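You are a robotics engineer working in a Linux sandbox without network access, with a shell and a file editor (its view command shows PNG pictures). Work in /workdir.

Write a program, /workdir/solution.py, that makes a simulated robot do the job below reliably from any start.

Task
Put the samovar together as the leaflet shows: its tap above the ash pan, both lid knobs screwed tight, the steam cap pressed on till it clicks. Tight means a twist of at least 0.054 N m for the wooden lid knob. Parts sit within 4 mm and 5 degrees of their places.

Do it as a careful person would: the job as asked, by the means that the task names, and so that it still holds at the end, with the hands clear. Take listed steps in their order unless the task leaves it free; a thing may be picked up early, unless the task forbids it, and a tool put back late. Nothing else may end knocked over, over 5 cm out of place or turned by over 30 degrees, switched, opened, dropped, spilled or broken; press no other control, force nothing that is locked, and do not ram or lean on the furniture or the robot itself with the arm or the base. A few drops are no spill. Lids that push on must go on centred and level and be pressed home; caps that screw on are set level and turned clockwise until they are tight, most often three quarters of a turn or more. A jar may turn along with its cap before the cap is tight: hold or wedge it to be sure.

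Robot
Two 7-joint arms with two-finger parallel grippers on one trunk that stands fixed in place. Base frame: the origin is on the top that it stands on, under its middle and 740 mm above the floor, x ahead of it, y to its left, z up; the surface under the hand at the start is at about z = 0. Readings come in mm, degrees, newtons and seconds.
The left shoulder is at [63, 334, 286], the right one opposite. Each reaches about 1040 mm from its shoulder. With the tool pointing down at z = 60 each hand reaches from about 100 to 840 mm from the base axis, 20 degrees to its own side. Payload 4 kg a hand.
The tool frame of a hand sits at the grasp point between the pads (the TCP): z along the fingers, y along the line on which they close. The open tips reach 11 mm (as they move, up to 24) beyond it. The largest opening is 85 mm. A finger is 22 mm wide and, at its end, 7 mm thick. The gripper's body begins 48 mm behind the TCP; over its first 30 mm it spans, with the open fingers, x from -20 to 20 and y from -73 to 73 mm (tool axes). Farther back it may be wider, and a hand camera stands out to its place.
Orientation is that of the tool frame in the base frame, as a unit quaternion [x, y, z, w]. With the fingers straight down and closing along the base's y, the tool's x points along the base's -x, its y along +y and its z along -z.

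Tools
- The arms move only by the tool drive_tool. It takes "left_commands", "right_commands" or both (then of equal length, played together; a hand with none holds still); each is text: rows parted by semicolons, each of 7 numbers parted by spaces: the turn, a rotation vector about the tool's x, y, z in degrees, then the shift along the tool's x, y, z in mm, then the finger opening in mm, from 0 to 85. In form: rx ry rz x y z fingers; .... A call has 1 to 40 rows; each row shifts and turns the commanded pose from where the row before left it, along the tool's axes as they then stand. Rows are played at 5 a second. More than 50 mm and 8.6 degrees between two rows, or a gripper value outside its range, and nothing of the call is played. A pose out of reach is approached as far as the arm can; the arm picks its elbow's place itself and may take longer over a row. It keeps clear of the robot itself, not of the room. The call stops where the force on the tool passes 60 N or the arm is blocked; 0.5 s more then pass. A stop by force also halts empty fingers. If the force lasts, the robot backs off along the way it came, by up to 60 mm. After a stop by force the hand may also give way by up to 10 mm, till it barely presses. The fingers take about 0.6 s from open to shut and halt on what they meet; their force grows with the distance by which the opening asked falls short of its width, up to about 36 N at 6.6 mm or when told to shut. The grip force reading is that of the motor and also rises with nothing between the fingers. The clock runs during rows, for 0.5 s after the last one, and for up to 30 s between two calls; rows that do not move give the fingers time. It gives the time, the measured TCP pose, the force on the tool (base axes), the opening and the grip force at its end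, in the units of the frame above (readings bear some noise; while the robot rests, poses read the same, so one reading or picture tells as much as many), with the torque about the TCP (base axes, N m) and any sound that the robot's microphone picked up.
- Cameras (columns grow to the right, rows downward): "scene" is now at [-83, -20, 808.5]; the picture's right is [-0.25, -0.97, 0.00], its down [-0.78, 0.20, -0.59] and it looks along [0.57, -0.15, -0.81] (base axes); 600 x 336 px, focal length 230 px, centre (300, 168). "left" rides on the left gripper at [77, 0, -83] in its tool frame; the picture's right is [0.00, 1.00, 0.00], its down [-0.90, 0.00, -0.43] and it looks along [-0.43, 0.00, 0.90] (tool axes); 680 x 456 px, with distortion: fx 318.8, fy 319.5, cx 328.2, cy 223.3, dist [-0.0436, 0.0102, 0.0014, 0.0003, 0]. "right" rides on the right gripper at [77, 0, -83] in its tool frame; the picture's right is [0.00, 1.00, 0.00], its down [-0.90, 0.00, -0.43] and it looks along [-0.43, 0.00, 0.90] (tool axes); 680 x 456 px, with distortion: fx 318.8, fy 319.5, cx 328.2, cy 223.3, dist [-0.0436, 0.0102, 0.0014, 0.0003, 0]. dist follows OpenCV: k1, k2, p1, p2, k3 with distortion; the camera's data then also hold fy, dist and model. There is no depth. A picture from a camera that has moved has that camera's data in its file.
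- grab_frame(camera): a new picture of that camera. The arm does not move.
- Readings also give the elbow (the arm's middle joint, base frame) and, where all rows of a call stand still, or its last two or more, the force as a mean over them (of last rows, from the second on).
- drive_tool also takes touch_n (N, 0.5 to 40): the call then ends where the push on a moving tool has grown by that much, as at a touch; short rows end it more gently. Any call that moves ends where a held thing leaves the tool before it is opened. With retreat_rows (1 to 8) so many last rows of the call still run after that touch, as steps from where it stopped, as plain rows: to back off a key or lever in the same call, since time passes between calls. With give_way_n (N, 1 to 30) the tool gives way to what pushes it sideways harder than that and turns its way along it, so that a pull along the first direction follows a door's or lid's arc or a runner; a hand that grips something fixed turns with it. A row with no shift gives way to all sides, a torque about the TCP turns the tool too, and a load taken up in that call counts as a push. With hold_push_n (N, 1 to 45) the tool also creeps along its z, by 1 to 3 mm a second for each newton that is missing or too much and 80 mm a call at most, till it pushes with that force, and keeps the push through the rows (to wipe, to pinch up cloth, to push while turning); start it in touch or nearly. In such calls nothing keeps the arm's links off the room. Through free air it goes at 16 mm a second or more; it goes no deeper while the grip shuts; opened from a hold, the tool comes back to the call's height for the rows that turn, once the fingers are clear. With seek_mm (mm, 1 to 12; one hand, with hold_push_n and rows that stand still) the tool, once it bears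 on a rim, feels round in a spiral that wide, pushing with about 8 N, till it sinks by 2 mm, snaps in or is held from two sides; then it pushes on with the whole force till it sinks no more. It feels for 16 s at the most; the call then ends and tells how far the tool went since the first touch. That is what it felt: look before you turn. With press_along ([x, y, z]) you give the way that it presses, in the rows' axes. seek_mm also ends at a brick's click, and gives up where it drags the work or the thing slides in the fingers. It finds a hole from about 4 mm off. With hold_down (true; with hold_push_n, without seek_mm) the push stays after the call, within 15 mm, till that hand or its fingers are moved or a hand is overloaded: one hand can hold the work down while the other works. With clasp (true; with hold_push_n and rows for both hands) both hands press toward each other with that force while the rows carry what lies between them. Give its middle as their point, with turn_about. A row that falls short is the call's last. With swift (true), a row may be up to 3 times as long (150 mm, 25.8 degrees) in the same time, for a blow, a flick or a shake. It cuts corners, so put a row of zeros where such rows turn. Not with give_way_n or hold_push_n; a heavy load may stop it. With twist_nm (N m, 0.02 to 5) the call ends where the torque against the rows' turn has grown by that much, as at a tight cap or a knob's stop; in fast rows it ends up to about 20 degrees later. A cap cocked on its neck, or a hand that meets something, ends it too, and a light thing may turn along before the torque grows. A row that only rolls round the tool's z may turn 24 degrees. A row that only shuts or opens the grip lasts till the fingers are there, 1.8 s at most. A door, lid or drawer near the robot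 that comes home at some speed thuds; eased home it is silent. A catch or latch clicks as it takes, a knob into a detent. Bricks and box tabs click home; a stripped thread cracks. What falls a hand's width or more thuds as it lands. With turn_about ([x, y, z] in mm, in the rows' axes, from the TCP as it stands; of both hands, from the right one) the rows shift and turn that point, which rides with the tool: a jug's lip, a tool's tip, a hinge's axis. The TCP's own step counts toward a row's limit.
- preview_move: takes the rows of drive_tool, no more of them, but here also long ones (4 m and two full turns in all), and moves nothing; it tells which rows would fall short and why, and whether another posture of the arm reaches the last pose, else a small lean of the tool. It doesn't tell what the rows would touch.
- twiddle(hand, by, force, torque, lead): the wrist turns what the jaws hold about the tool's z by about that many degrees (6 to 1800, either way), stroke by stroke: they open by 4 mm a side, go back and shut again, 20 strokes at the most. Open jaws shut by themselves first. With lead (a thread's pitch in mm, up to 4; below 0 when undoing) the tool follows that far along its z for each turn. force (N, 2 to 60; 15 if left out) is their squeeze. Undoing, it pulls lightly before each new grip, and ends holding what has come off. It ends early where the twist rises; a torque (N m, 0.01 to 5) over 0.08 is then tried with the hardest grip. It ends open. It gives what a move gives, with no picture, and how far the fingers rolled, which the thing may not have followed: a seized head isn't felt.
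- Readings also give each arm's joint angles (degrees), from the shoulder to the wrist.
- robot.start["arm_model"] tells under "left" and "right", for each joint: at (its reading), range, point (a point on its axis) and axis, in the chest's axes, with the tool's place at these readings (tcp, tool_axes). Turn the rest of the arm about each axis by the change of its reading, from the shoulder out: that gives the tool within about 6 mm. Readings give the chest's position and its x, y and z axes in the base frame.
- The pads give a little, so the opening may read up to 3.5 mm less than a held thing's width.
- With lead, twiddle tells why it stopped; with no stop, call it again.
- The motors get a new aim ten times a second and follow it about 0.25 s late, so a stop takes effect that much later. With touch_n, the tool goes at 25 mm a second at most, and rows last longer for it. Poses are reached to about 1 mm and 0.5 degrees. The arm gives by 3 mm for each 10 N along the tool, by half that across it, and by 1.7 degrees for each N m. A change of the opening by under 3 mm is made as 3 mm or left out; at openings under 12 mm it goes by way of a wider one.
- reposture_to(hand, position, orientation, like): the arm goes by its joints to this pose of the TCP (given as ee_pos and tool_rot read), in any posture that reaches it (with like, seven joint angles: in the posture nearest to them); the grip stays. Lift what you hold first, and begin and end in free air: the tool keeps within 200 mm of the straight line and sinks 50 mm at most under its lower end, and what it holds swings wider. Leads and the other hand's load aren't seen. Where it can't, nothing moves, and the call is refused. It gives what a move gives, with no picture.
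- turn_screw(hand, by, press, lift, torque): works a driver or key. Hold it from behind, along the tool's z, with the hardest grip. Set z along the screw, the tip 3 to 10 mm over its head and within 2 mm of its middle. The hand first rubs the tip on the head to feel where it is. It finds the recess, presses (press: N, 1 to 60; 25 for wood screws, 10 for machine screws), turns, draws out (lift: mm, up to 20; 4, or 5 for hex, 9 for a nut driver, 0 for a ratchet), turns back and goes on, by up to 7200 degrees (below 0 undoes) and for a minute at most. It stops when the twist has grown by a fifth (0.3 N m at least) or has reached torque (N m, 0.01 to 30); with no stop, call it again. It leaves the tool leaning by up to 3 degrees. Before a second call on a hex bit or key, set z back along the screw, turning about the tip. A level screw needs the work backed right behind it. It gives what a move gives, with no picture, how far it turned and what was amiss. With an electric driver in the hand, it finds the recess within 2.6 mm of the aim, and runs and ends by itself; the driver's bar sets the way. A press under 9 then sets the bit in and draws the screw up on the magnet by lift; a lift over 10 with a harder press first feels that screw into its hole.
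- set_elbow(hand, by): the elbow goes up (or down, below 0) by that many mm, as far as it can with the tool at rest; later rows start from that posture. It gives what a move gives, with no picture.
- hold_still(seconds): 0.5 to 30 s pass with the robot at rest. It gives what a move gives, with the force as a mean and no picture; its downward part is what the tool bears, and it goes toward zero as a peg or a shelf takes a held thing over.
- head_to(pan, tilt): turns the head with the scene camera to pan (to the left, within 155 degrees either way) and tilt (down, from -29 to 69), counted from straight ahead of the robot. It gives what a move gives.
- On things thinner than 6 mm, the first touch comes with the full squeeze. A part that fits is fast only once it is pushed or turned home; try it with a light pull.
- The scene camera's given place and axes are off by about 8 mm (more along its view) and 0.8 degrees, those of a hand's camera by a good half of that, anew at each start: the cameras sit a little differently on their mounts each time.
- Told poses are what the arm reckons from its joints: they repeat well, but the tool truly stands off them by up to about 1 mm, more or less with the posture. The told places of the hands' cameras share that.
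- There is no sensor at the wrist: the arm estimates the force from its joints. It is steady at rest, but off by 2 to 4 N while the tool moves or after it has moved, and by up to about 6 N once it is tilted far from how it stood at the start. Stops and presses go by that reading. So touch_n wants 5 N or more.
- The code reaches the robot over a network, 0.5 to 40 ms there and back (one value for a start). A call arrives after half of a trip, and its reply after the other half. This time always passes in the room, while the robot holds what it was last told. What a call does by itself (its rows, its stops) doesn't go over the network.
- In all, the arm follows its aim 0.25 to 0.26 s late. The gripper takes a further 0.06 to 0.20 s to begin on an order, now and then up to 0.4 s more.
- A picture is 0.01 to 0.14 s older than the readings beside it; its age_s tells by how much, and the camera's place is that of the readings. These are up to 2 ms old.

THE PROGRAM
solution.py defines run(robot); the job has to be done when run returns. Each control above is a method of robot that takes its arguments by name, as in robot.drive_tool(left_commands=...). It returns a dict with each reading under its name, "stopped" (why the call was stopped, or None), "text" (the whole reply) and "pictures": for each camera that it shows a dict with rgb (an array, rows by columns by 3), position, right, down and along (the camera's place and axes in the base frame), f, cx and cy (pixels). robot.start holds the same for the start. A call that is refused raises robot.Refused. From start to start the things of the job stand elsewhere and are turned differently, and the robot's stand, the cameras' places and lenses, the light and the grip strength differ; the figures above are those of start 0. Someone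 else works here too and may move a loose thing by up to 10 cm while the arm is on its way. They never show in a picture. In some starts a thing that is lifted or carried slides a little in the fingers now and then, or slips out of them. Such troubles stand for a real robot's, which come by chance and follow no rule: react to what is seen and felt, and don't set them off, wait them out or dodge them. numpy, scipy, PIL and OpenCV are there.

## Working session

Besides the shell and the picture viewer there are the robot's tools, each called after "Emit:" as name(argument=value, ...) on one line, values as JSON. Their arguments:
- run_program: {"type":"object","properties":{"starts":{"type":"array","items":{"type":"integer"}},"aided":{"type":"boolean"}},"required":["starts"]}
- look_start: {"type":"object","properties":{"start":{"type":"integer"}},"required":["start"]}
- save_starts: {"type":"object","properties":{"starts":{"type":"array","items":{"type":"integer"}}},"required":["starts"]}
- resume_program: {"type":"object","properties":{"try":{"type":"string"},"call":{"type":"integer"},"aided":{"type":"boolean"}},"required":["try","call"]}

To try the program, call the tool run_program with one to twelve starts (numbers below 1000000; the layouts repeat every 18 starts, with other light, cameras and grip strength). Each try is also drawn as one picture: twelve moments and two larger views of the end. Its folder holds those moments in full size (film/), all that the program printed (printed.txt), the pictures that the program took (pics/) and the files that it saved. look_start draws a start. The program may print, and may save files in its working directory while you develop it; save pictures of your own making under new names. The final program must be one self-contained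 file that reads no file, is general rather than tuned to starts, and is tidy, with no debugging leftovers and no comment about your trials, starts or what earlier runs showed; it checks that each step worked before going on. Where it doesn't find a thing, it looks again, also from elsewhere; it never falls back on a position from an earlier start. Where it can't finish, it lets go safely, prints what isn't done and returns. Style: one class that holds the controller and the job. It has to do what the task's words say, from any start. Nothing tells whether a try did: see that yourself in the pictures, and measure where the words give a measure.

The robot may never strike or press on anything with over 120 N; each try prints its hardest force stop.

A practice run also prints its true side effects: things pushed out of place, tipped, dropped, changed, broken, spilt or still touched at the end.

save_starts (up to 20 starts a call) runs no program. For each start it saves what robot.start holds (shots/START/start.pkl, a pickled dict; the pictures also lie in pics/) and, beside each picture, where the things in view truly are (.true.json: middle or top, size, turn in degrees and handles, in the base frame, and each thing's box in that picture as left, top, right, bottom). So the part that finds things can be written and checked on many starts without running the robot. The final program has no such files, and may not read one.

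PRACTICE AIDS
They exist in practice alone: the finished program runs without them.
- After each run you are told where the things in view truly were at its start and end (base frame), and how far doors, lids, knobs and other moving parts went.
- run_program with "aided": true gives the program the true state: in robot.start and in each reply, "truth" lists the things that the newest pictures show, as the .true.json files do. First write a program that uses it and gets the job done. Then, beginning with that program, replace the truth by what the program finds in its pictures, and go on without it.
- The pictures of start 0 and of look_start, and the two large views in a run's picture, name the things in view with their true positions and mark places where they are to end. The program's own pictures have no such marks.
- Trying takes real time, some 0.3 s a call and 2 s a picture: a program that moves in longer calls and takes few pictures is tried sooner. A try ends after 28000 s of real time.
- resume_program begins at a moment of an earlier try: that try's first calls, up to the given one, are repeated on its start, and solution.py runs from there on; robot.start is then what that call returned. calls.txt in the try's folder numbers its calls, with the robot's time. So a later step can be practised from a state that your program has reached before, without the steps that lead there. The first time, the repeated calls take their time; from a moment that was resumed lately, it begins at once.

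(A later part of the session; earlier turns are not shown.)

Emit:
run_program(starts=[120,121,122,123,124,125,126,127,128,129,130,131], aided=true)

```text
start 120: the program ran to its end; ended at 457 s after 278 calls; force stops 0; side effects: none; picture: runs/016_start120/film.png
truly, at the start (base frame, mm): samovar foot middle [493.0, -167.0, 42.0], turned 80.0 degrees; fire grate middle [615.0, -440.0, 22.0], turned 93.0 degrees; samovar boiler middle [453.0, -425.0, 71.0], turned 93.0 degrees; flue pipe middle [402.0, -565.0, 83.0], turned 93.0 degrees; boiler lid middle [435.0, 15.0, 19.0], turned 90.0 degrees; teapot crown middle [565.0, -10.0, 29.0], turned 90.0 degrees; porcelain teapot middle [510.0, 170.0, 41.0], turned 180.0 degrees; tea strainer middle [635.0, 150.0, 29.0], turned 90.0 degrees; teapot lid middle [389.0, 170.0, 23.0], turned 90.0 degrees; ash pan middle [608.0, -336.0, 21.0], turned 93.0 degrees; tap plug middle [499.0, -562.0, 35.0], turned 93.0 degrees; wooden lid knob middle [640.0, -35.0, 21.0], turned 90.0 degrees; wooden lid knob middle [640.0, 20.0, 21.0], turned 90.0 degrees; steam cap middle [640.0, 75.0, 17.0], turned 90.0 degrees; teapot board middle [515.0, 90.0, 4.0], turned 90.0 degrees; boiler board middle [507.0, -447.0, 11.0], turned 93.0 degrees
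truly, at the end (base frame, mm): samovar foot middle [492.0, -166.0, 42.0], turned 80.0 degrees; samovar boiler middle [465.0, -163.0, 135.0], turned -100.0 degrees; flue pipe middle [402.0, -565.0, 83.0], turned 93.0 degrees; boiler lid middle [435.0, 15.0, 19.0], turned 90.0 degrees; teapot crown middle [565.0, -10.0, 29.0], turned 90.0 degrees; porcelain teapot middle [510.0, 170.0, 41.0], turned 180.0 degrees; tea strainer middle [635.0, 150.0, 29.0], turned 90.0 degrees; teapot lid middle [389.0, 170.0, 23.0], turned 90.0 degrees; ash pan middle [512.0, -170.0, 33.0], turned 80.0 degrees; tap plug middle [584.0, -185.0, 27.0], turned 79.0 degrees; wooden lid knob middle [640.0, -35.0, 21.0], turned 90.0 degrees; wooden lid knob middle [640.0, 20.0, 21.0], turned 90.0 degrees; steam cap middle [640.0, 75.0, 17.0], turned 90.0 degrees; teal t-shirt middle [184.0, -661.0, 31.0], its own corners (two of the hem, then the upper outer ends) [[150.0, -633.0, 2.0], [208.0, -644.0, 1.0], [270.0, -629.0, 1.0], [136.0, -698.0, 1.0]], the middle of its top edge [241.0, -676.0, 22.0], 20% lying open; boiler board middle [507.0, -447.0, 11.0], turned 93.0 degrees
Setback with the tap plug: it is not on its seat.
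Stopped: the tap plug cannot be found.
Not put on: tap plug, flue pipe, lid, steam cap, left knob, right knob, crown, teapot, strainer, teapot lid.

start 121: the program ran to its end; ended at 408 s after 241 calls; force stops 0; side effects: none; picture: runs/016_start121/film.png
truly, at the start (base frame, mm): samovar foot middle [474.0, -192.0, 42.0], turned 101.0 degrees; fire grate middle [628.0, -447.0, 22.0], turned 91.0 degrees; samovar boiler middle [466.0, -425.0, 71.0], turned 91.0 degrees; flue pipe middle [410.0, -564.0, 83.0], turned 91.0 degrees; boiler lid middle [448.0, 21.0, 19.0], turned 93.0 degrees; teapot crown middle [579.0, 2.0, 29.0], turned 93.0 degrees; porcelain teapot middle [517.0, 179.0, 41.0], turned -177.0 degrees; tea strainer middle [642.0, 165.0, 29.0], turned 93.0 degrees; teapot lid middle [396.0, 174.0, 23.0], turned 93.0 degrees; ash pan middle [624.0, -342.0, 21.0], turned 91.0 degrees; tap plug middle [507.0, -565.0, 35.0], turned 91.0 degrees; wooden lid knob middle [655.0, -20.0, 21.0], turned 93.0 degrees; wooden lid knob middle [653.0, 35.0, 21.0], turned 93.0 degrees; steam cap middle [651.0, 90.0, 17.0], turned 93.0 degrees; boiler board middle [520.0, -449.0, 11.0], turned 91.0 degrees; teapot board middle [525.0, 100.0, 4.0], turned 93.0 degrees
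truly, at the end (base frame, mm): samovar foot middle [474.0, -192.0, 42.0], turned 100.0 degrees; samovar boiler middle [448.0, -196.0, 135.0], turned -81.0 degrees; flue pipe middle [410.0, -564.0, 83.0], turned 91.0 degrees; boiler lid middle [448.0, 21.0, 19.0], turned 93.0 degrees; teapot crown middle [579.0, 2.0, 29.0], turned 93.0 degrees; porcelain teapot middle [517.0, 179.0, 41.0], turned -177.0 degrees; tea strainer middle [642.0, 165.0, 29.0], turned 93.0 degrees; teapot lid middle [396.0, 174.0, 23.0], turned 93.0 degrees; ash pan middle [495.0, -189.0, 33.0], turned 100.0 degrees; wooden lid knob middle [655.0, -20.0, 21.0], turned 93.0 degrees; wooden lid knob middle [653.0, 35.0, 21.0], turned 93.0 degrees; steam cap middle [651.0, 90.0, 17.0], turned 93.0 degrees; teal t-shirt middle [184.0, -661.0, 31.0], its own corners (two of the hem, then the upper outer ends) [[150.0, -633.0, 2.0], [208.0, -644.0, 1.0], [270.0, -629.0, 1.0], [136.0, -698.0, 1.0]], the middle of its top edge [241.0, -676.0, 22.0], 20% lying open; boiler board middle [520.0, -449.0, 11.0], turned 91.0 degrees
Setback with the tap plug: it is not on its seat.
Stopped: no hand can bring the tap plug to its place.
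Not put on: tap plug, flue pipe, lid, steam cap, left knob, right knob, crown, teapot, strainer, teapot lid.

start 122: the program ran to its end; ended at 977 s after 458 calls; force stops 0; side effects: none; picture: runs/016_start122/film.png
truly, at the start (base frame, mm): samovar foot middle [496.0, -201.0, 42.0], turned 83.0 degrees; fire grate middle [619.0, -459.0, 22.0], turned 89.0 degrees; samovar boiler middle [459.0, -430.0, 71.0], turned 89.0 degrees; flue pipe middle [397.0, -566.0, 83.0], turned 89.0 degrees; boiler lid middle [435.0, 15.0, 19.0], turned 90.0 degrees; teapot crown middle [565.0, -10.0, 29.0], turned 90.0 degrees; porcelain teapot middle [510.0, 170.0, 41.0], turned 180.0 degrees; tea strainer middle [635.0, 150.0, 29.0], turned 90.0 degrees; teapot lid middle [389.0, 170.0, 23.0], turned 90.0 degrees; ash pan middle [621.0, -354.0, 21.0], turned 89.0 degrees; tap plug middle [494.0, -571.0, 35.0], turned 89.0 degrees; wooden lid knob middle [640.0, -35.0, 21.0], turned 90.0 degrees; wooden lid knob middle [640.0, 20.0, 21.0], turned 90.0 degrees; steam cap middle [640.0, 75.0, 17.0], turned 90.0 degrees; teapot board middle [515.0, 90.0, 4.0], turned 90.0 degrees; boiler board middle [511.0, -457.0, 11.0], turned 89.0 degrees
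truly, at the end (base frame, mm): samovar foot middle [495.0, -201.0, 42.0], turned 83.0 degrees; fire grate middle [494.0, -201.0, 76.0], turned 112.0 degrees; samovar boiler middle [521.0, -206.0, 135.0], turned 80.0 degrees; flue pipe middle [494.0, -201.0, 167.0], turned 141.0 degrees; boiler lid middle [494.0, -201.0, 201.0], turned 82.0 degrees; teapot crown middle [565.0, -10.0, 29.0], turned 90.0 degrees; porcelain teapot middle [510.0, 170.0, 41.0], turned 180.0 degrees; tea strainer middle [635.0, 150.0, 29.0], turned 90.0 degrees; teapot lid middle [389.0, 170.0, 23.0], turned 90.0 degrees; ash pan middle [516.0, -204.0, 33.0], turned 83.0 degrees; wooden lid knob middle [487.0, -248.0, 216.0], turned 172.0 degrees; wooden lid knob middle [501.0, -155.0, 216.0], turned 81.0 degrees; steam cap middle [450.0, -195.0, 212.0], turned 61.0 degrees; teal t-shirt middle [184.0, -661.0, 31.0], its own corners (two of the hem, then the upper outer ends) [[150.0, -633.0, 2.0], [208.0, -644.0, 1.0], [270.0, -629.0, 1.0], [136.0, -698.0, 1.0]], the middle of its top edge [241.0, -676.0, 22.0], 20% lying open; boiler board middle [511.0, -457.0, 11.0], turned 89.0 degrees
Setback with the right knob: it does not sit right.
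Setback with the right knob: it does not sit right.
Setback with the right knob: it does not sit right.
Setback with the right knob: it does not sit right.
Stopped: the right knob would not go on.
Not put on: right knob, crown, teapot, strainer, teapot lid.

start 123: the program ran to its end; ended at 272 s after 165 calls; force stops 0; side effects: none; picture: runs/016_start123/film.png
truly, at the start (base frame, mm): samovar foot middle [505.0, -216.0, 42.0], turned 91.0 degrees; fire grate middle [610.0, -456.0, 22.0], turned 91.0 degrees; samovar boiler middle [449.0, -434.0, 71.0], turned 91.0 degrees; flue pipe middle [392.0, -572.0, 83.0], turned 91.0 degrees; boiler lid middle [448.0, 12.0, 19.0], turned 90.0 degrees; teapot crown middle [578.0, -13.0, 29.0], turned 90.0 degrees; porcelain teapot middle [523.0, 167.0, 41.0], turned -180.0 degrees; tea strainer middle [648.0, 147.0, 29.0], turned 90.0 degrees; teapot lid middle [402.0, 167.0, 23.0], turned 90.0 degrees; ash pan middle [608.0, -351.0, 21.0], turned 91.0 degrees; tap plug middle [489.0, -573.0, 35.0], turned 91.0 degrees; wooden lid knob middle [653.0, -38.0, 21.0], turned 90.0 degrees; wooden lid knob middle [653.0, 17.0, 21.0], turned 90.0 degrees; steam cap middle [653.0, 72.0, 17.0], turned 90.0 degrees; boiler board middle [502.0, -458.0, 11.0], turned 91.0 degrees; teapot board middle [528.0, 87.0, 4.0], turned 90.0 degrees
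truly, at the end (base frame, mm): samovar foot middle [505.0, -216.0, 42.0], turned 91.0 degrees; fire grate middle [505.0, -217.0, 76.0], turned 122.0 degrees; samovar boiler middle [479.0, -217.0, 135.0], turned -89.0 degrees; flue pipe middle [392.0, -571.0, 83.0], turned 91.0 degrees; boiler lid middle [448.0, 12.0, 19.0], turned 90.0 degrees; teapot crown middle [578.0, -13.0, 29.0], turned 90.0 degrees; porcelain teapot middle [523.0, 167.0, 41.0], turned -180.0 degrees; tea strainer middle [648.0, 147.0, 29.0], turned 90.0 degrees; teapot lid middle [402.0, 167.0, 23.0], turned 90.0 degrees; ash pan middle [525.0, -216.0, 33.0], turned 91.0 degrees; tap plug middle [601.0, -213.0, 27.0], turned 91.0 degrees; wooden lid knob middle [653.0, -38.0, 21.0], turned 90.0 degrees; wooden lid knob middle [653.0, 17.0, 21.0], turned 90.0 degrees; steam cap middle [653.0, 72.0, 17.0], turned 90.0 degrees; teal t-shirt middle [184.0, -661.0, 31.0], its own corners (two of the hem, then the upper outer ends) [[150.0, -633.0, 2.0], [208.0, -644.0, 1.0], [270.0, -629.0, 1.0], [136.0, -698.0, 1.0]], the middle of its top edge [241.0, -676.0, 22.0], 20% lying open; boiler board middle [502.0, -458.0, 11.0], turned 91.0 degrees
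Setback with the tap plug: it is not on its seat.
Stopped: no hand can bring the tap plug to its place.
Not put on: tap plug, flue pipe, lid, steam cap, left knob, right knob, crown, teapot, strainer, teapot lid.

start 124: the program ran to its end; ended at 148 s after 71 calls; force stops 0; side effects: none; picture: runs/016_start124/film.png
truly, at the start (base frame, mm): samovar foot middle [514.0, -176.0, 42.0], turned 109.0 degrees; fire grate middle [618.0, -460.0, 22.0], turned 92.0 degrees; samovar boiler middle [457.0, -439.0, 71.0], turned 92.0 degrees; flue pipe middle [402.0, -578.0, 83.0], turned 92.0 degrees; boiler lid middle [433.0, 20.0, 19.0], turned 89.0 degrees; teapot crown middle [563.0, -8.0, 29.0], turned 89.0 degrees; porcelain teapot middle [512.0, 173.0, 41.0], turned 179.0 degrees; tea strainer middle [636.0, 150.0, 29.0], turned 89.0 degrees; teapot lid middle [391.0, 176.0, 23.0], turned 89.0 degrees; ash pan middle [614.0, -355.0, 21.0], turned 92.0 degrees; tap plug middle [499.0, -578.0, 35.0], turned 92.0 degrees; wooden lid knob middle [637.0, -35.0, 21.0], turned 89.0 degrees; wooden lid knob middle [638.0, 20.0, 21.0], turned 89.0 degrees; steam cap middle [640.0, 75.0, 17.0], turned 89.0 degrees; boiler board middle [511.0, -463.0, 11.0], turned 92.0 degrees; teapot board middle [515.0, 93.0, 4.0], turned 89.0 degrees
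truly, at the end (base frame, mm): samovar foot middle [514.0, -176.0, 42.0], turned 109.0 degrees; fire grate middle [618.0, -460.0, 22.0], turned 92.0 degrees; samovar boiler middle [457.0, -439.0, 71.0], turned 92.0 degrees; flue pipe middle [402.0, -578.0, 83.0], turned 92.0 degrees; boiler lid middle [433.0, 20.0, 19.0], turned 89.0 degrees; teapot crown middle [563.0, -8.0, 29.0], turned 89.0 degrees; porcelain teapot middle [512.0, 173.0, 41.0], turned 179.0 degrees; tea strainer middle [636.0, 150.0, 29.0], turned 89.0 degrees; teapot lid middle [391.0, 176.0, 23.0], turned 89.0 degrees; ash pan middle [650.0, -233.0, 13.0], turned 115.0 degrees; tap plug middle [499.0, -578.0, 35.0], turned 92.0 degrees; wooden lid knob middle [637.0, -35.0, 21.0], turned 89.0 degrees; wooden lid knob middle [638.0, 20.0, 21.0], turned 89.0 degrees; steam cap middle [640.0, 75.0, 17.0], turned 89.0 degrees; teal t-shirt middle [184.0, -661.0, 31.0], its own corners (two of the hem, then the upper outer ends) [[150.0, -633.0, 2.0], [208.0, -644.0, 1.0], [270.0, -629.0, 1.0], [136.0, -698.0, 1.0]], the middle of its top edge [241.0, -676.0, 22.0], 20% lying open; boiler board middle [511.0, -463.0, 11.0], turned 92.0 degrees
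Setback with the ash pan: it slipped out of the fingers.
Stopped: no hand can bring the ash pan to its place.
Not put on: ash pan, grate, boiler, tap plug, flue pipe, lid, steam cap, left knob, right knob, crown, teapot, strainer, teapot lid.

start 125: the program ran to its end; ended at 1132 s after 671 calls; force stops 0; side effects: none; picture: runs/016_start125/film.png
truly, at the start (base frame, mm): samovar foot middle [499.0, -180.0, 42.0], turned 57.0 degrees; fire grate middle [623.0, -450.0, 22.0], turned 90.0 degrees; samovar boiler middle [462.0, -425.0, 71.0], turned 90.0 degrees; flue pipe middle [403.0, -562.0, 83.0], turned 90.0 degrees; boiler lid middle [427.0, 24.0, 19.0], turned 88.0 degrees; teapot crown middle [556.0, -6.0, 29.0], turned 88.0 degrees; porcelain teapot middle [508.0, 176.0, 41.0], turned 178.0 degrees; tea strainer middle [632.0, 152.0, 29.0], turned 88.0 degrees; teapot lid middle [387.0, 181.0, 23.0], turned 88.0 degrees; ash pan middle [622.0, -345.0, 21.0], turned 90.0 degrees; tap plug middle [500.0, -565.0, 35.0], turned 90.0 degrees; wooden lid knob middle [630.0, -33.0, 21.0], turned 88.0 degrees; wooden lid knob middle [632.0, 22.0, 21.0], turned 88.0 degrees; steam cap middle [635.0, 76.0, 17.0], turned 88.0 degrees; boiler board middle [515.0, -450.0, 11.0], turned 90.0 degrees; teapot board middle [510.0, 96.0, 4.0], turned 88.0 degrees
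truly, at the end (base frame, mm): samovar foot middle [499.0, -180.0, 42.0], turned 57.0 degrees; fire grate middle [499.0, -179.0, 76.0], turned 117.0 degrees; samovar boiler middle [520.0, -195.0, 135.0], turned 54.0 degrees; flue pipe middle [497.0, -180.0, 167.0], turned 142.0 degrees; boiler lid middle [498.0, -179.0, 201.0], turned 54.0 degrees; teapot crown middle [498.0, -179.0, 249.0], turned 55.0 degrees; porcelain teapot middle [505.0, 175.0, 41.0], turned 180.0 degrees; tea strainer middle [633.0, 152.0, 29.0], turned 88.0 degrees; teapot lid middle [388.0, 181.0, 23.0], turned 88.0 degrees; ash pan middle [516.0, -190.0, 33.0], turned 57.0 degrees; tap plug middle [575.0, -235.0, 128.0], turned 53.0 degrees; wooden lid knob middle [470.0, -218.0, 216.0], turned 113.0 degrees; wooden lid knob middle [525.0, -141.0, 216.0], turned 77.0 degrees; steam cap middle [462.0, -154.0, 212.0], turned 49.0 degrees; teal t-shirt middle [184.0, -661.0, 31.0], its own corners (two of the hem, then the upper outer ends) [[150.0, -633.0, 2.0], [208.0, -644.0, 1.0], [270.0, -629.0, 1.0], [136.0, -698.0, 1.0]], the middle of its top edge [241.0, -676.0, 22.0], 20% lying open; boiler board middle [515.0, -450.0, 11.0], turned 90.0 degrees
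Setback with the teapot: it does not go in.
Setback with the teapot: it does not go in.
Setback with the teapot: it does not go in.
Setback with the teapot: it does not go in.
Stopped: it does not go in.
Not put on: teapot, strainer, teapot lid.

start 126: the program ran to its end; ended at 1060 s after 561 calls; force stops 0; side effects: none; picture: runs/016_start126/film.png
truly, at the start (base frame, mm): samovar foot middle [506.0, -165.0, 42.0], turned 58.0 degrees; fire grate middle [609.0, -456.0, 22.0], turned 89.0 degrees; samovar boiler middle [449.0, -428.0, 71.0], turned 89.0 degrees; flue pipe middle [388.0, -564.0, 83.0], turned 89.0 degrees; boiler lid middle [445.0, 39.0, 19.0], turned 90.0 degrees; teapot crown middle [575.0, 13.0, 29.0], turned 90.0 degrees; porcelain teapot middle [521.0, 193.0, 41.0], turned 180.0 degrees; tea strainer middle [646.0, 172.0, 29.0], turned 90.0 degrees; teapot lid middle [400.0, 194.0, 23.0], turned 90.0 degrees; ash pan middle [610.0, -351.0, 21.0], turned 89.0 degrees; tap plug middle [485.0, -569.0, 35.0], turned 89.0 degrees; wooden lid knob middle [650.0, -13.0, 21.0], turned 90.0 degrees; wooden lid knob middle [650.0, 42.0, 21.0], turned 90.0 degrees; steam cap middle [651.0, 97.0, 17.0], turned 90.0 degrees; teapot board middle [526.0, 113.0, 4.0], turned 90.0 degrees; boiler board middle [501.0, -454.0, 11.0], turned 89.0 degrees
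truly, at the end (base frame, mm): samovar foot middle [505.0, -165.0, 42.0], turned 58.0 degrees; samovar boiler middle [527.0, -180.0, 135.0], turned 55.0 degrees; flue pipe middle [504.0, -165.0, 167.0], turned 144.0 degrees; boiler lid middle [504.0, -164.0, 201.0], turned 54.0 degrees; teapot crown middle [504.0, -165.0, 249.0], turned 58.0 degrees; porcelain teapot middle [504.0, -165.0, 295.0], turned 58.0 degrees; tea strainer middle [505.0, -165.0, 317.0], turned 58.0 degrees; teapot lid middle [505.0, -166.0, 346.0], turned 58.0 degrees; tap plug middle [582.0, -219.0, 128.0], turned 54.0 degrees; wooden lid knob middle [476.0, -203.0, 216.0], turned 53.0 degrees; wooden lid knob middle [531.0, -126.0, 216.0], turned 79.0 degrees; steam cap middle [468.0, -139.0, 212.0], turned 119.0 degrees; teal t-shirt middle [184.0, -661.0, 31.0], its own corners (two of the hem, then the upper outer ends) [[150.0, -633.0, 2.0], [208.0, -644.0, 1.0], [270.0, -629.0, 1.0], [136.0, -698.0, 1.0]], the middle of its top edge [241.0, -676.0, 22.0], 20% lying open; boiler board middle [501.0, -454.0, 11.0], turned 89.0 degrees
Setback with the teapot: it does not go in.
The samovar is assembled.

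start 127: the program ran to its end; ended at 346 s after 195 calls; force stops 0; side effects: none; picture: runs/016_start127/film.png
truly, at the start (base frame, mm): samovar foot middle [503.0, -195.0, 42.0], turned 73.0 degrees; fire grate middle [608.0, -451.0, 22.0], turned 91.0 degrees; samovar boiler middle [447.0, -428.0, 71.0], turned 91.0 degrees; flue pipe middle [389.0, -566.0, 83.0], turned 91.0 degrees; boiler lid middle [439.0, 22.0, 19.0], turned 89.0 degrees; teapot crown middle [568.0, -4.0, 29.0], turned 89.0 degrees; porcelain teapot middle [515.0, 176.0, 41.0], turned 179.0 degrees; tea strainer middle [640.0, 155.0, 29.0], turned 89.0 degrees; teapot lid middle [394.0, 177.0, 23.0], turned 89.0 degrees; ash pan middle [605.0, -346.0, 21.0], turned 91.0 degrees; tap plug middle [486.0, -568.0, 35.0], turned 91.0 degrees; wooden lid knob middle [643.0, -30.0, 21.0], turned 89.0 degrees; wooden lid knob middle [644.0, 25.0, 21.0], turned 89.0 degrees; steam cap middle [644.0, 80.0, 17.0], turned 89.0 degrees; teapot board middle [519.0, 96.0, 4.0], turned 89.0 degrees; boiler board middle [500.0, -453.0, 11.0], turned 91.0 degrees
truly, at the end (base frame, mm): samovar foot middle [500.0, -194.0, 42.0], turned 73.0 degrees; fire grate middle [608.0, -451.0, 22.0], turned 91.0 degrees; samovar boiler middle [447.0, -428.0, 71.0], turned 91.0 degrees; flue pipe middle [389.0, -566.0, 83.0], turned 91.0 degrees; boiler lid middle [439.0, 22.0, 19.0], turned 89.0 degrees; teapot crown middle [568.0, -4.0, 29.0], turned 89.0 degrees; porcelain teapot middle [515.0, 176.0, 41.0], turned 179.0 degrees; tea strainer middle [640.0, 155.0, 29.0], turned 89.0 degrees; teapot lid middle [394.0, 177.0, 23.0], turned 89.0 degrees; ash pan middle [553.0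, -210.0, 33.0], turned 73.0 degrees; wooden lid knob middle [643.0, -30.0, 21.0], turned 89.0 degrees; wooden lid knob middle [644.0, 25.0, 21.0], turned 89.0 degrees; steam cap middle [644.0, 80.0, 17.0], turned 89.0 degrees; teal t-shirt middle [184.0, -661.0, 31.0], its own corners (two of the hem, then the upper outer ends) [[150.0, -633.0, 2.0], [208.0, -644.0, 1.0], [270.0, -629.0, 1.0], [136.0, -698.0, 1.0]], the middle of its top edge [241.0, -676.0, 22.0], 20% lying open; boiler board middle [500.0, -453.0, 11.0], turned 91.0 degrees
Setback with the ash pan: it slipped out of the fingers.
Stopped: the ash pan cannot be found.
Not put on: ash pan, grate, boiler, tap plug, flue pipe, lid, steam cap, left knob, right knob, crown, teapot, strainer, teapot lid.

start 128: the program ran to its end; ended at 1130 s after 619 calls; force stops 0; side effects: none; picture: runs/016_start128/film.png
truly, at the start (base frame, mm): samovar foot middle [474.0, -212.0, 42.0], turned 100.0 degrees; fire grate middle [614.0, -462.0, 22.0], turned 90.0 degrees; samovar boiler middle [453.0, -437.0, 71.0], turned 90.0 degrees; flue pipe middle [394.0, -575.0, 83.0], turned 90.0 degrees; boiler lid middle [443.0, 16.0, 19.0], turned 90.0 degrees; teapot crown middle [573.0, -9.0, 29.0], turned 90.0 degrees; porcelain teapot middle [519.0, 171.0, 41.0], turned 180.0 degrees; tea strainer middle [643.0, 151.0, 29.0], turned 90.0 degrees; teapot lid middle [397.0, 171.0, 23.0], turned 90.0 degrees; ash pan middle [613.0, -357.0, 21.0], turned 90.0 degrees; tap plug middle [491.0, -577.0, 35.0], turned 90.0 degrees; wooden lid knob middle [648.0, -34.0, 21.0], turned 90.0 degrees; wooden lid knob middle [648.0, 21.0, 21.0], turned 90.0 degrees; steam cap middle [648.0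, 76.0, 17.0], turned 90.0 degrees; boiler board middle [506.0, -462.0, 11.0], turned 90.0 degrees; teapot board middle [523.0, 91.0, 4.0], turned 90.0 degrees
truly, at the end (base frame, mm): samovar foot middle [474.0, -213.0, 42.0], turned 99.0 degrees; fire grate middle [474.0, -213.0, 76.0], turned 113.0 degrees; samovar boiler middle [499.0, -209.0, 135.0], turned 100.0 degrees; flue pipe middle [473.0, -213.0, 167.0], turned 131.0 degrees; boiler lid middle [472.0, -213.0, 201.0], turned 95.0 degrees; teapot crown middle [472.0, -214.0, 249.0], turned 70.0 degrees; porcelain teapot middle [473.0, -215.0, 295.0], turned 100.0 degrees; tea strainer middle [471.0, -216.0, 317.0], turned 69.0 degrees; teapot lid middle [472.0, -216.0, 346.0], turned 40.0 degrees; ash pan middle [494.0, -210.0, 33.0], turned 99.0 degrees; tap plug middle [566.0, -197.0, 128.0], turned 100.0 degrees; wooden lid knob middle [476.0, -260.0, 216.0], turned 72.0 degrees; wooden lid knob middle [468.0, -167.0, 216.0], turned 75.0 degrees; steam cap middle [428.0, -217.0, 212.0], turned 73.0 degrees; teal t-shirt middle [184.0, -661.0, 31.0], its own corners (two of the hem, then the upper outer ends) [[150.0, -633.0, 2.0], [208.0, -644.0, 1.0], [270.0, -629.0, 1.0], [136.0, -698.0, 1.0]], the middle of its top edge [241.0, -676.0, 22.0], 20% lying open; boiler board middle [506.0, -462.0, 11.0], turned 90.0 degrees
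Setback with the grate: it slipped out of the fingers.
Setback with the grate: it slipped out of the fingers.
Setback with the lid: it slipped out of the fingers.
Setback with the lid: it slipped out of the fingers.
Setback with the steam cap: it does not go in.
Setback with the crown: it is not where it was.
The samovar is assembled.

start 129: the program ran to its end; ended at 750 s after 367 calls; force stops 0; side effects: none; picture: runs/016_start129/film.png
truly, at the start (base frame, mm): samovar foot middle [511.0, -157.0, 42.0], turned 94.0 degrees; fire grate middle [616.0, -458.0, 22.0], turned 88.0 degrees; samovar boiler middle [456.0, -427.0, 71.0], turned 88.0 degrees; flue pipe middle [392.0, -562.0, 83.0], turned 88.0 degrees; boiler lid middle [435.0, 15.0, 19.0], turned 90.0 degrees; teapot crown middle [565.0, -10.0, 29.0], turned 90.0 degrees; porcelain teapot middle [510.0, 170.0, 41.0], turned 180.0 degrees; tea strainer middle [635.0, 150.0, 29.0], turned 90.0 degrees; teapot lid middle [389.0, 170.0, 23.0], turned 90.0 degrees; ash pan middle [619.0, -353.0, 21.0], turned 88.0 degrees; tap plug middle [489.0, -568.0, 35.0], turned 88.0 degrees; wooden lid knob middle [640.0, -35.0, 21.0], turned 90.0 degrees; wooden lid knob middle [640.0, 20.0, 21.0], turned 90.0 degrees; steam cap middle [640.0, 75.0, 17.0], turned 90.0 degrees; boiler board middle [508.0, -454.0, 11.0], turned 88.0 degrees; teapot board middle [515.0, 90.0, 4.0], turned 90.0 degrees
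truly, at the end (base frame, mm): samovar foot middle [510.0, -157.0, 42.0], turned 94.0 degrees; fire grate middle [511.0, -157.0, 76.0], turned 122.0 degrees; samovar boiler middle [538.0, -155.0, 135.0], turned 92.0 degrees; flue pipe middle [511.0, -156.0, 167.0], turned 152.0 degrees; boiler lid middle [511.0, -155.0, 201.0], turned 91.0 degrees; teapot crown middle [565.0, -10.0, 29.0], turned 90.0 degrees; porcelain teapot middle [510.0, 170.0, 41.0], turned -180.0 degrees; tea strainer middle [635.0, 150.0, 29.0], turned 90.0 degrees; teapot lid middle [389.0, 170.0, 23.0], turned 90.0 degrees; ash pan middle [531.0, -155.0, 33.0], turned 94.0 degrees; wooden lid knob middle [512.0, -202.0, 216.0], turned 158.0 degrees; wooden lid knob middle [640.0, 20.0, 21.0], turned 90.0 degrees; steam cap middle [467.0, -156.0, 212.0], turned 67.0 degrees; teal t-shirt middle [184.0, -661.0, 31.0], its own corners (two of the hem, then the upper outer ends) [[150.0, -633.0, 2.0], [208.0, -644.0, 1.0], [270.0, -629.0, 1.0], [136.0, -698.0, 1.0]], the middle of its top edge [241.0, -676.0, 22.0], 20% lying open; boiler board middle [508.0, -454.0, 11.0], turned 88.0 degrees
Setback with the left knob: it does not sit right.
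Setback with the left knob: it does not sit right.
Setback with the left knob: it does not sit right.
Setback with the left knob: it does not sit right.
Stopped: the left knob would not go on.
Not put on: left knob, right knob, crown, teapot, strainer, teapot lid.

start 130: the program ran to its end; ended at 405 s after 242 calls; force stops 0; side effects: none; picture: runs/016_start130/film.png
truly, at the start (base frame, mm): samovar foot middle [502.0, -197.0, 42.0], turned 104.0 degrees; fire grate middle [615.0, -466.0, 22.0], turned 87.0 degrees; samovar boiler middle [456.0, -433.0, 71.0], turned 87.0 degrees; flue pipe middle [390.0, -567.0, 83.0], turned 87.0 degrees; boiler lid middle [449.0, 22.0, 19.0], turned 91.0 degrees; teapot crown middle [580.0, -1.0, 29.0], turned 91.0 degrees; porcelain teapot middle [522.0, 178.0, 41.0], turned -179.0 degrees; tea strainer middle [648.0, 160.0, 29.0], turned 91.0 degrees; teapot lid middle [401.0, 176.0, 23.0], turned 91.0 degrees; ash pan middle [620.0, -361.0, 21.0], turned 87.0 degrees; tap plug middle [487.0, -575.0, 35.0], turned 87.0 degrees; wooden lid knob middle [655.0, -25.0, 21.0], turned 91.0 degrees; wooden lid knob middle [654.0, 30.0, 21.0], turned 91.0 degrees; steam cap middle [654.0, 85.0, 17.0], turned 91.0 degrees; boiler board middle [508.0, -460.0, 11.0], turned 87.0 degrees; teapot board middle [528.0, 98.0, 4.0], turned 91.0 degrees
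truly, at the end (base frame, mm): samovar foot middle [502.0, -197.0, 42.0], turned 104.0 degrees; fire grate middle [502.0, -196.0, 76.0], turned 108.0 degrees; samovar boiler middle [456.0, -433.0, 71.0], turned 87.0 degrees; flue pipe middle [390.0, -567.0, 83.0], turned 87.0 degrees; boiler lid middle [449.0, 22.0, 19.0], turned 91.0 degrees; teapot crown middle [580.0, -1.0, 29.0], turned 91.0 degrees; porcelain teapot middle [522.0, 178.0, 41.0], turned -179.0 degrees; tea strainer middle [648.0, 160.0, 29.0], turned 91.0 degrees; teapot lid middle [401.0, 176.0, 23.0], turned 91.0 degrees; ash pan middle [520.0, -192.0, 33.0], turned 104.0 degrees; wooden lid knob middle [655.0, -25.0, 21.0], turned 91.0 degrees; wooden lid knob middle [654.0, 30.0, 21.0], turned 91.0 degrees; steam cap middle [654.0, 85.0, 17.0], turned 91.0 degrees; teal t-shirt middle [184.0, -661.0, 31.0], its own corners (two of the hem, then the upper outer ends) [[150.0, -633.0, 2.0], [208.0, -644.0, 1.0], [270.0, -629.0, 1.0], [136.0, -698.0, 1.0]], the middle of its top edge [241.0, -676.0, 22.0], 20% lying open; boiler board middle [508.0, -460.0, 11.0], turned 87.0 degrees
Setback with the grate: it slipped out of the fingers.
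Setback with the grate: it does not sit right.
Setback with the grate: it is not where it was.
Stopped: the grate cannot be found.
Not put on: grate, boiler, tap plug, flue pipe, lid, steam cap, left knob, right knob, crown, teapot, strainer, teapot lid.

start 131: the program ran to its end; ended at 364 s after 187 calls; force stops 0; side effects: none; picture: runs/016_start131/film.png
truly, at the start (base frame, mm): samovar foot middle [378.0, 84.0, 42.0], turned 56.0 degrees; fire grate middle [268.0, -197.0, 22.0], turned 46.0 degrees; samovar boiler middle [171.0, -66.0, 71.0], turned 46.0 degrees; flue pipe middle [33.0, -122.0, 83.0], turned 46.0 degrees; boiler lid middle [469.0, 257.0, 19.0], turned 52.0 degrees; teapot crown middle [556.0, 157.0, 29.0], turned 52.0 degrees; porcelain teapot middle [624.0, 332.0, 41.0], turned 142.0 degrees; tea strainer middle [710.0, 239.0, 29.0], turned 52.0 degrees; teapot lid middle [529.0, 407.0, 23.0], turned 52.0 degrees; ash pan middle [341.0, -121.0, 21.0], turned 46.0 degrees; tap plug middle [100.0, -192.0, 35.0], turned 46.0 degrees; wooden lid knob middle [599.0, 91.0, 21.0], turned 52.0 degrees; wooden lid knob middle [634.0, 134.0, 21.0], turned 52.0 degrees; steam cap middle [668.0, 177.0, 17.0], turned 52.0 degrees; samovar leaflet middle [374.0, 519.0, 133.0], turned 43.0 degrees; teapot board middle [579.0, 267.0, 4.0], turned 52.0 degrees
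truly, at the end (base frame, mm): samovar foot middle [378.0, 84.0, 42.0], turned 56.0 degrees; fire grate middle [378.0, 84.0, 76.0], turned 72.0 degrees; samovar boiler middle [171.0, -66.0, 71.0], turned 46.0 degrees; flue pipe middle [33.0, -122.0, 83.0], turned 46.0 degrees; boiler lid middle [469.0, 257.0, 19.0], turned 52.0 degrees; teapot crown middle [556.0, 157.0, 29.0], turned 52.0 degrees; porcelain teapot middle [624.0, 332.0, 41.0], turned 142.0 degrees; tea strainer middle [710.0, 239.0, 29.0], turned 52.0 degrees; teapot lid middle [529.0, 407.0, 23.0], turned 52.0 degrees; ash pan middle [393.0, 73.0, 33.0], turned 56.0 degrees; tap plug middle [100.0, -192.0, 35.0], turned 46.0 degrees; samovar leaflet middle [374.0, 519.0, 133.0], turned 43.0 degrees
Setback with the ash pan: it slipped out of the fingers.
Setback with the ash pan: it is not where it was.
Setback with the grate: it does not sit right.
Setback with the grate: the grip is not as it should be.
Setback with the grate: the grip is not as it should be.
Setback with the grate: the grip is not as it should be.
Stopped: the grate would not go on.
Not put on: grate, boiler, tap plug, flue pipe, lid, steam cap, left knob, right knob, crown, teapot, strainer, teapot lid.
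```

```bash
cd /workdir; ls; wc -l src/*.py dev.py
```

```text
ba.py
base_dev.py
build.py
dat.py
dev.py
ed.py
el.py
fake.py
kin0.py
l2.sh
leaf.py
lg.py
ln.sh
models_dev.py
models_init.py
mont.py
mounts.pkl
off.py
ov.py
pics
pos.pkl
refine.py
runs
shots
solution.py
src
start0
t1.py
t10.py
t11.py
t12.py
t13.py
t14.py
t2.py
t3.py
t4.py
t5.py
t6.py
t7.py
t8.py
t9.py
tmp1.py
v1.py
v2.py
x1.py
x2.py
x3.py
x4.py
x5.py
x6.py
xa.py
  214 src/a_geom.py
  120 src/b_models.py
  188 src/c_vision.py
  139 src/c_wsearch.py
   85 src/d_arm.py
   51 src/e_steps.py
  715 src/f_job.py
  102 dev.py
 1614 total
```

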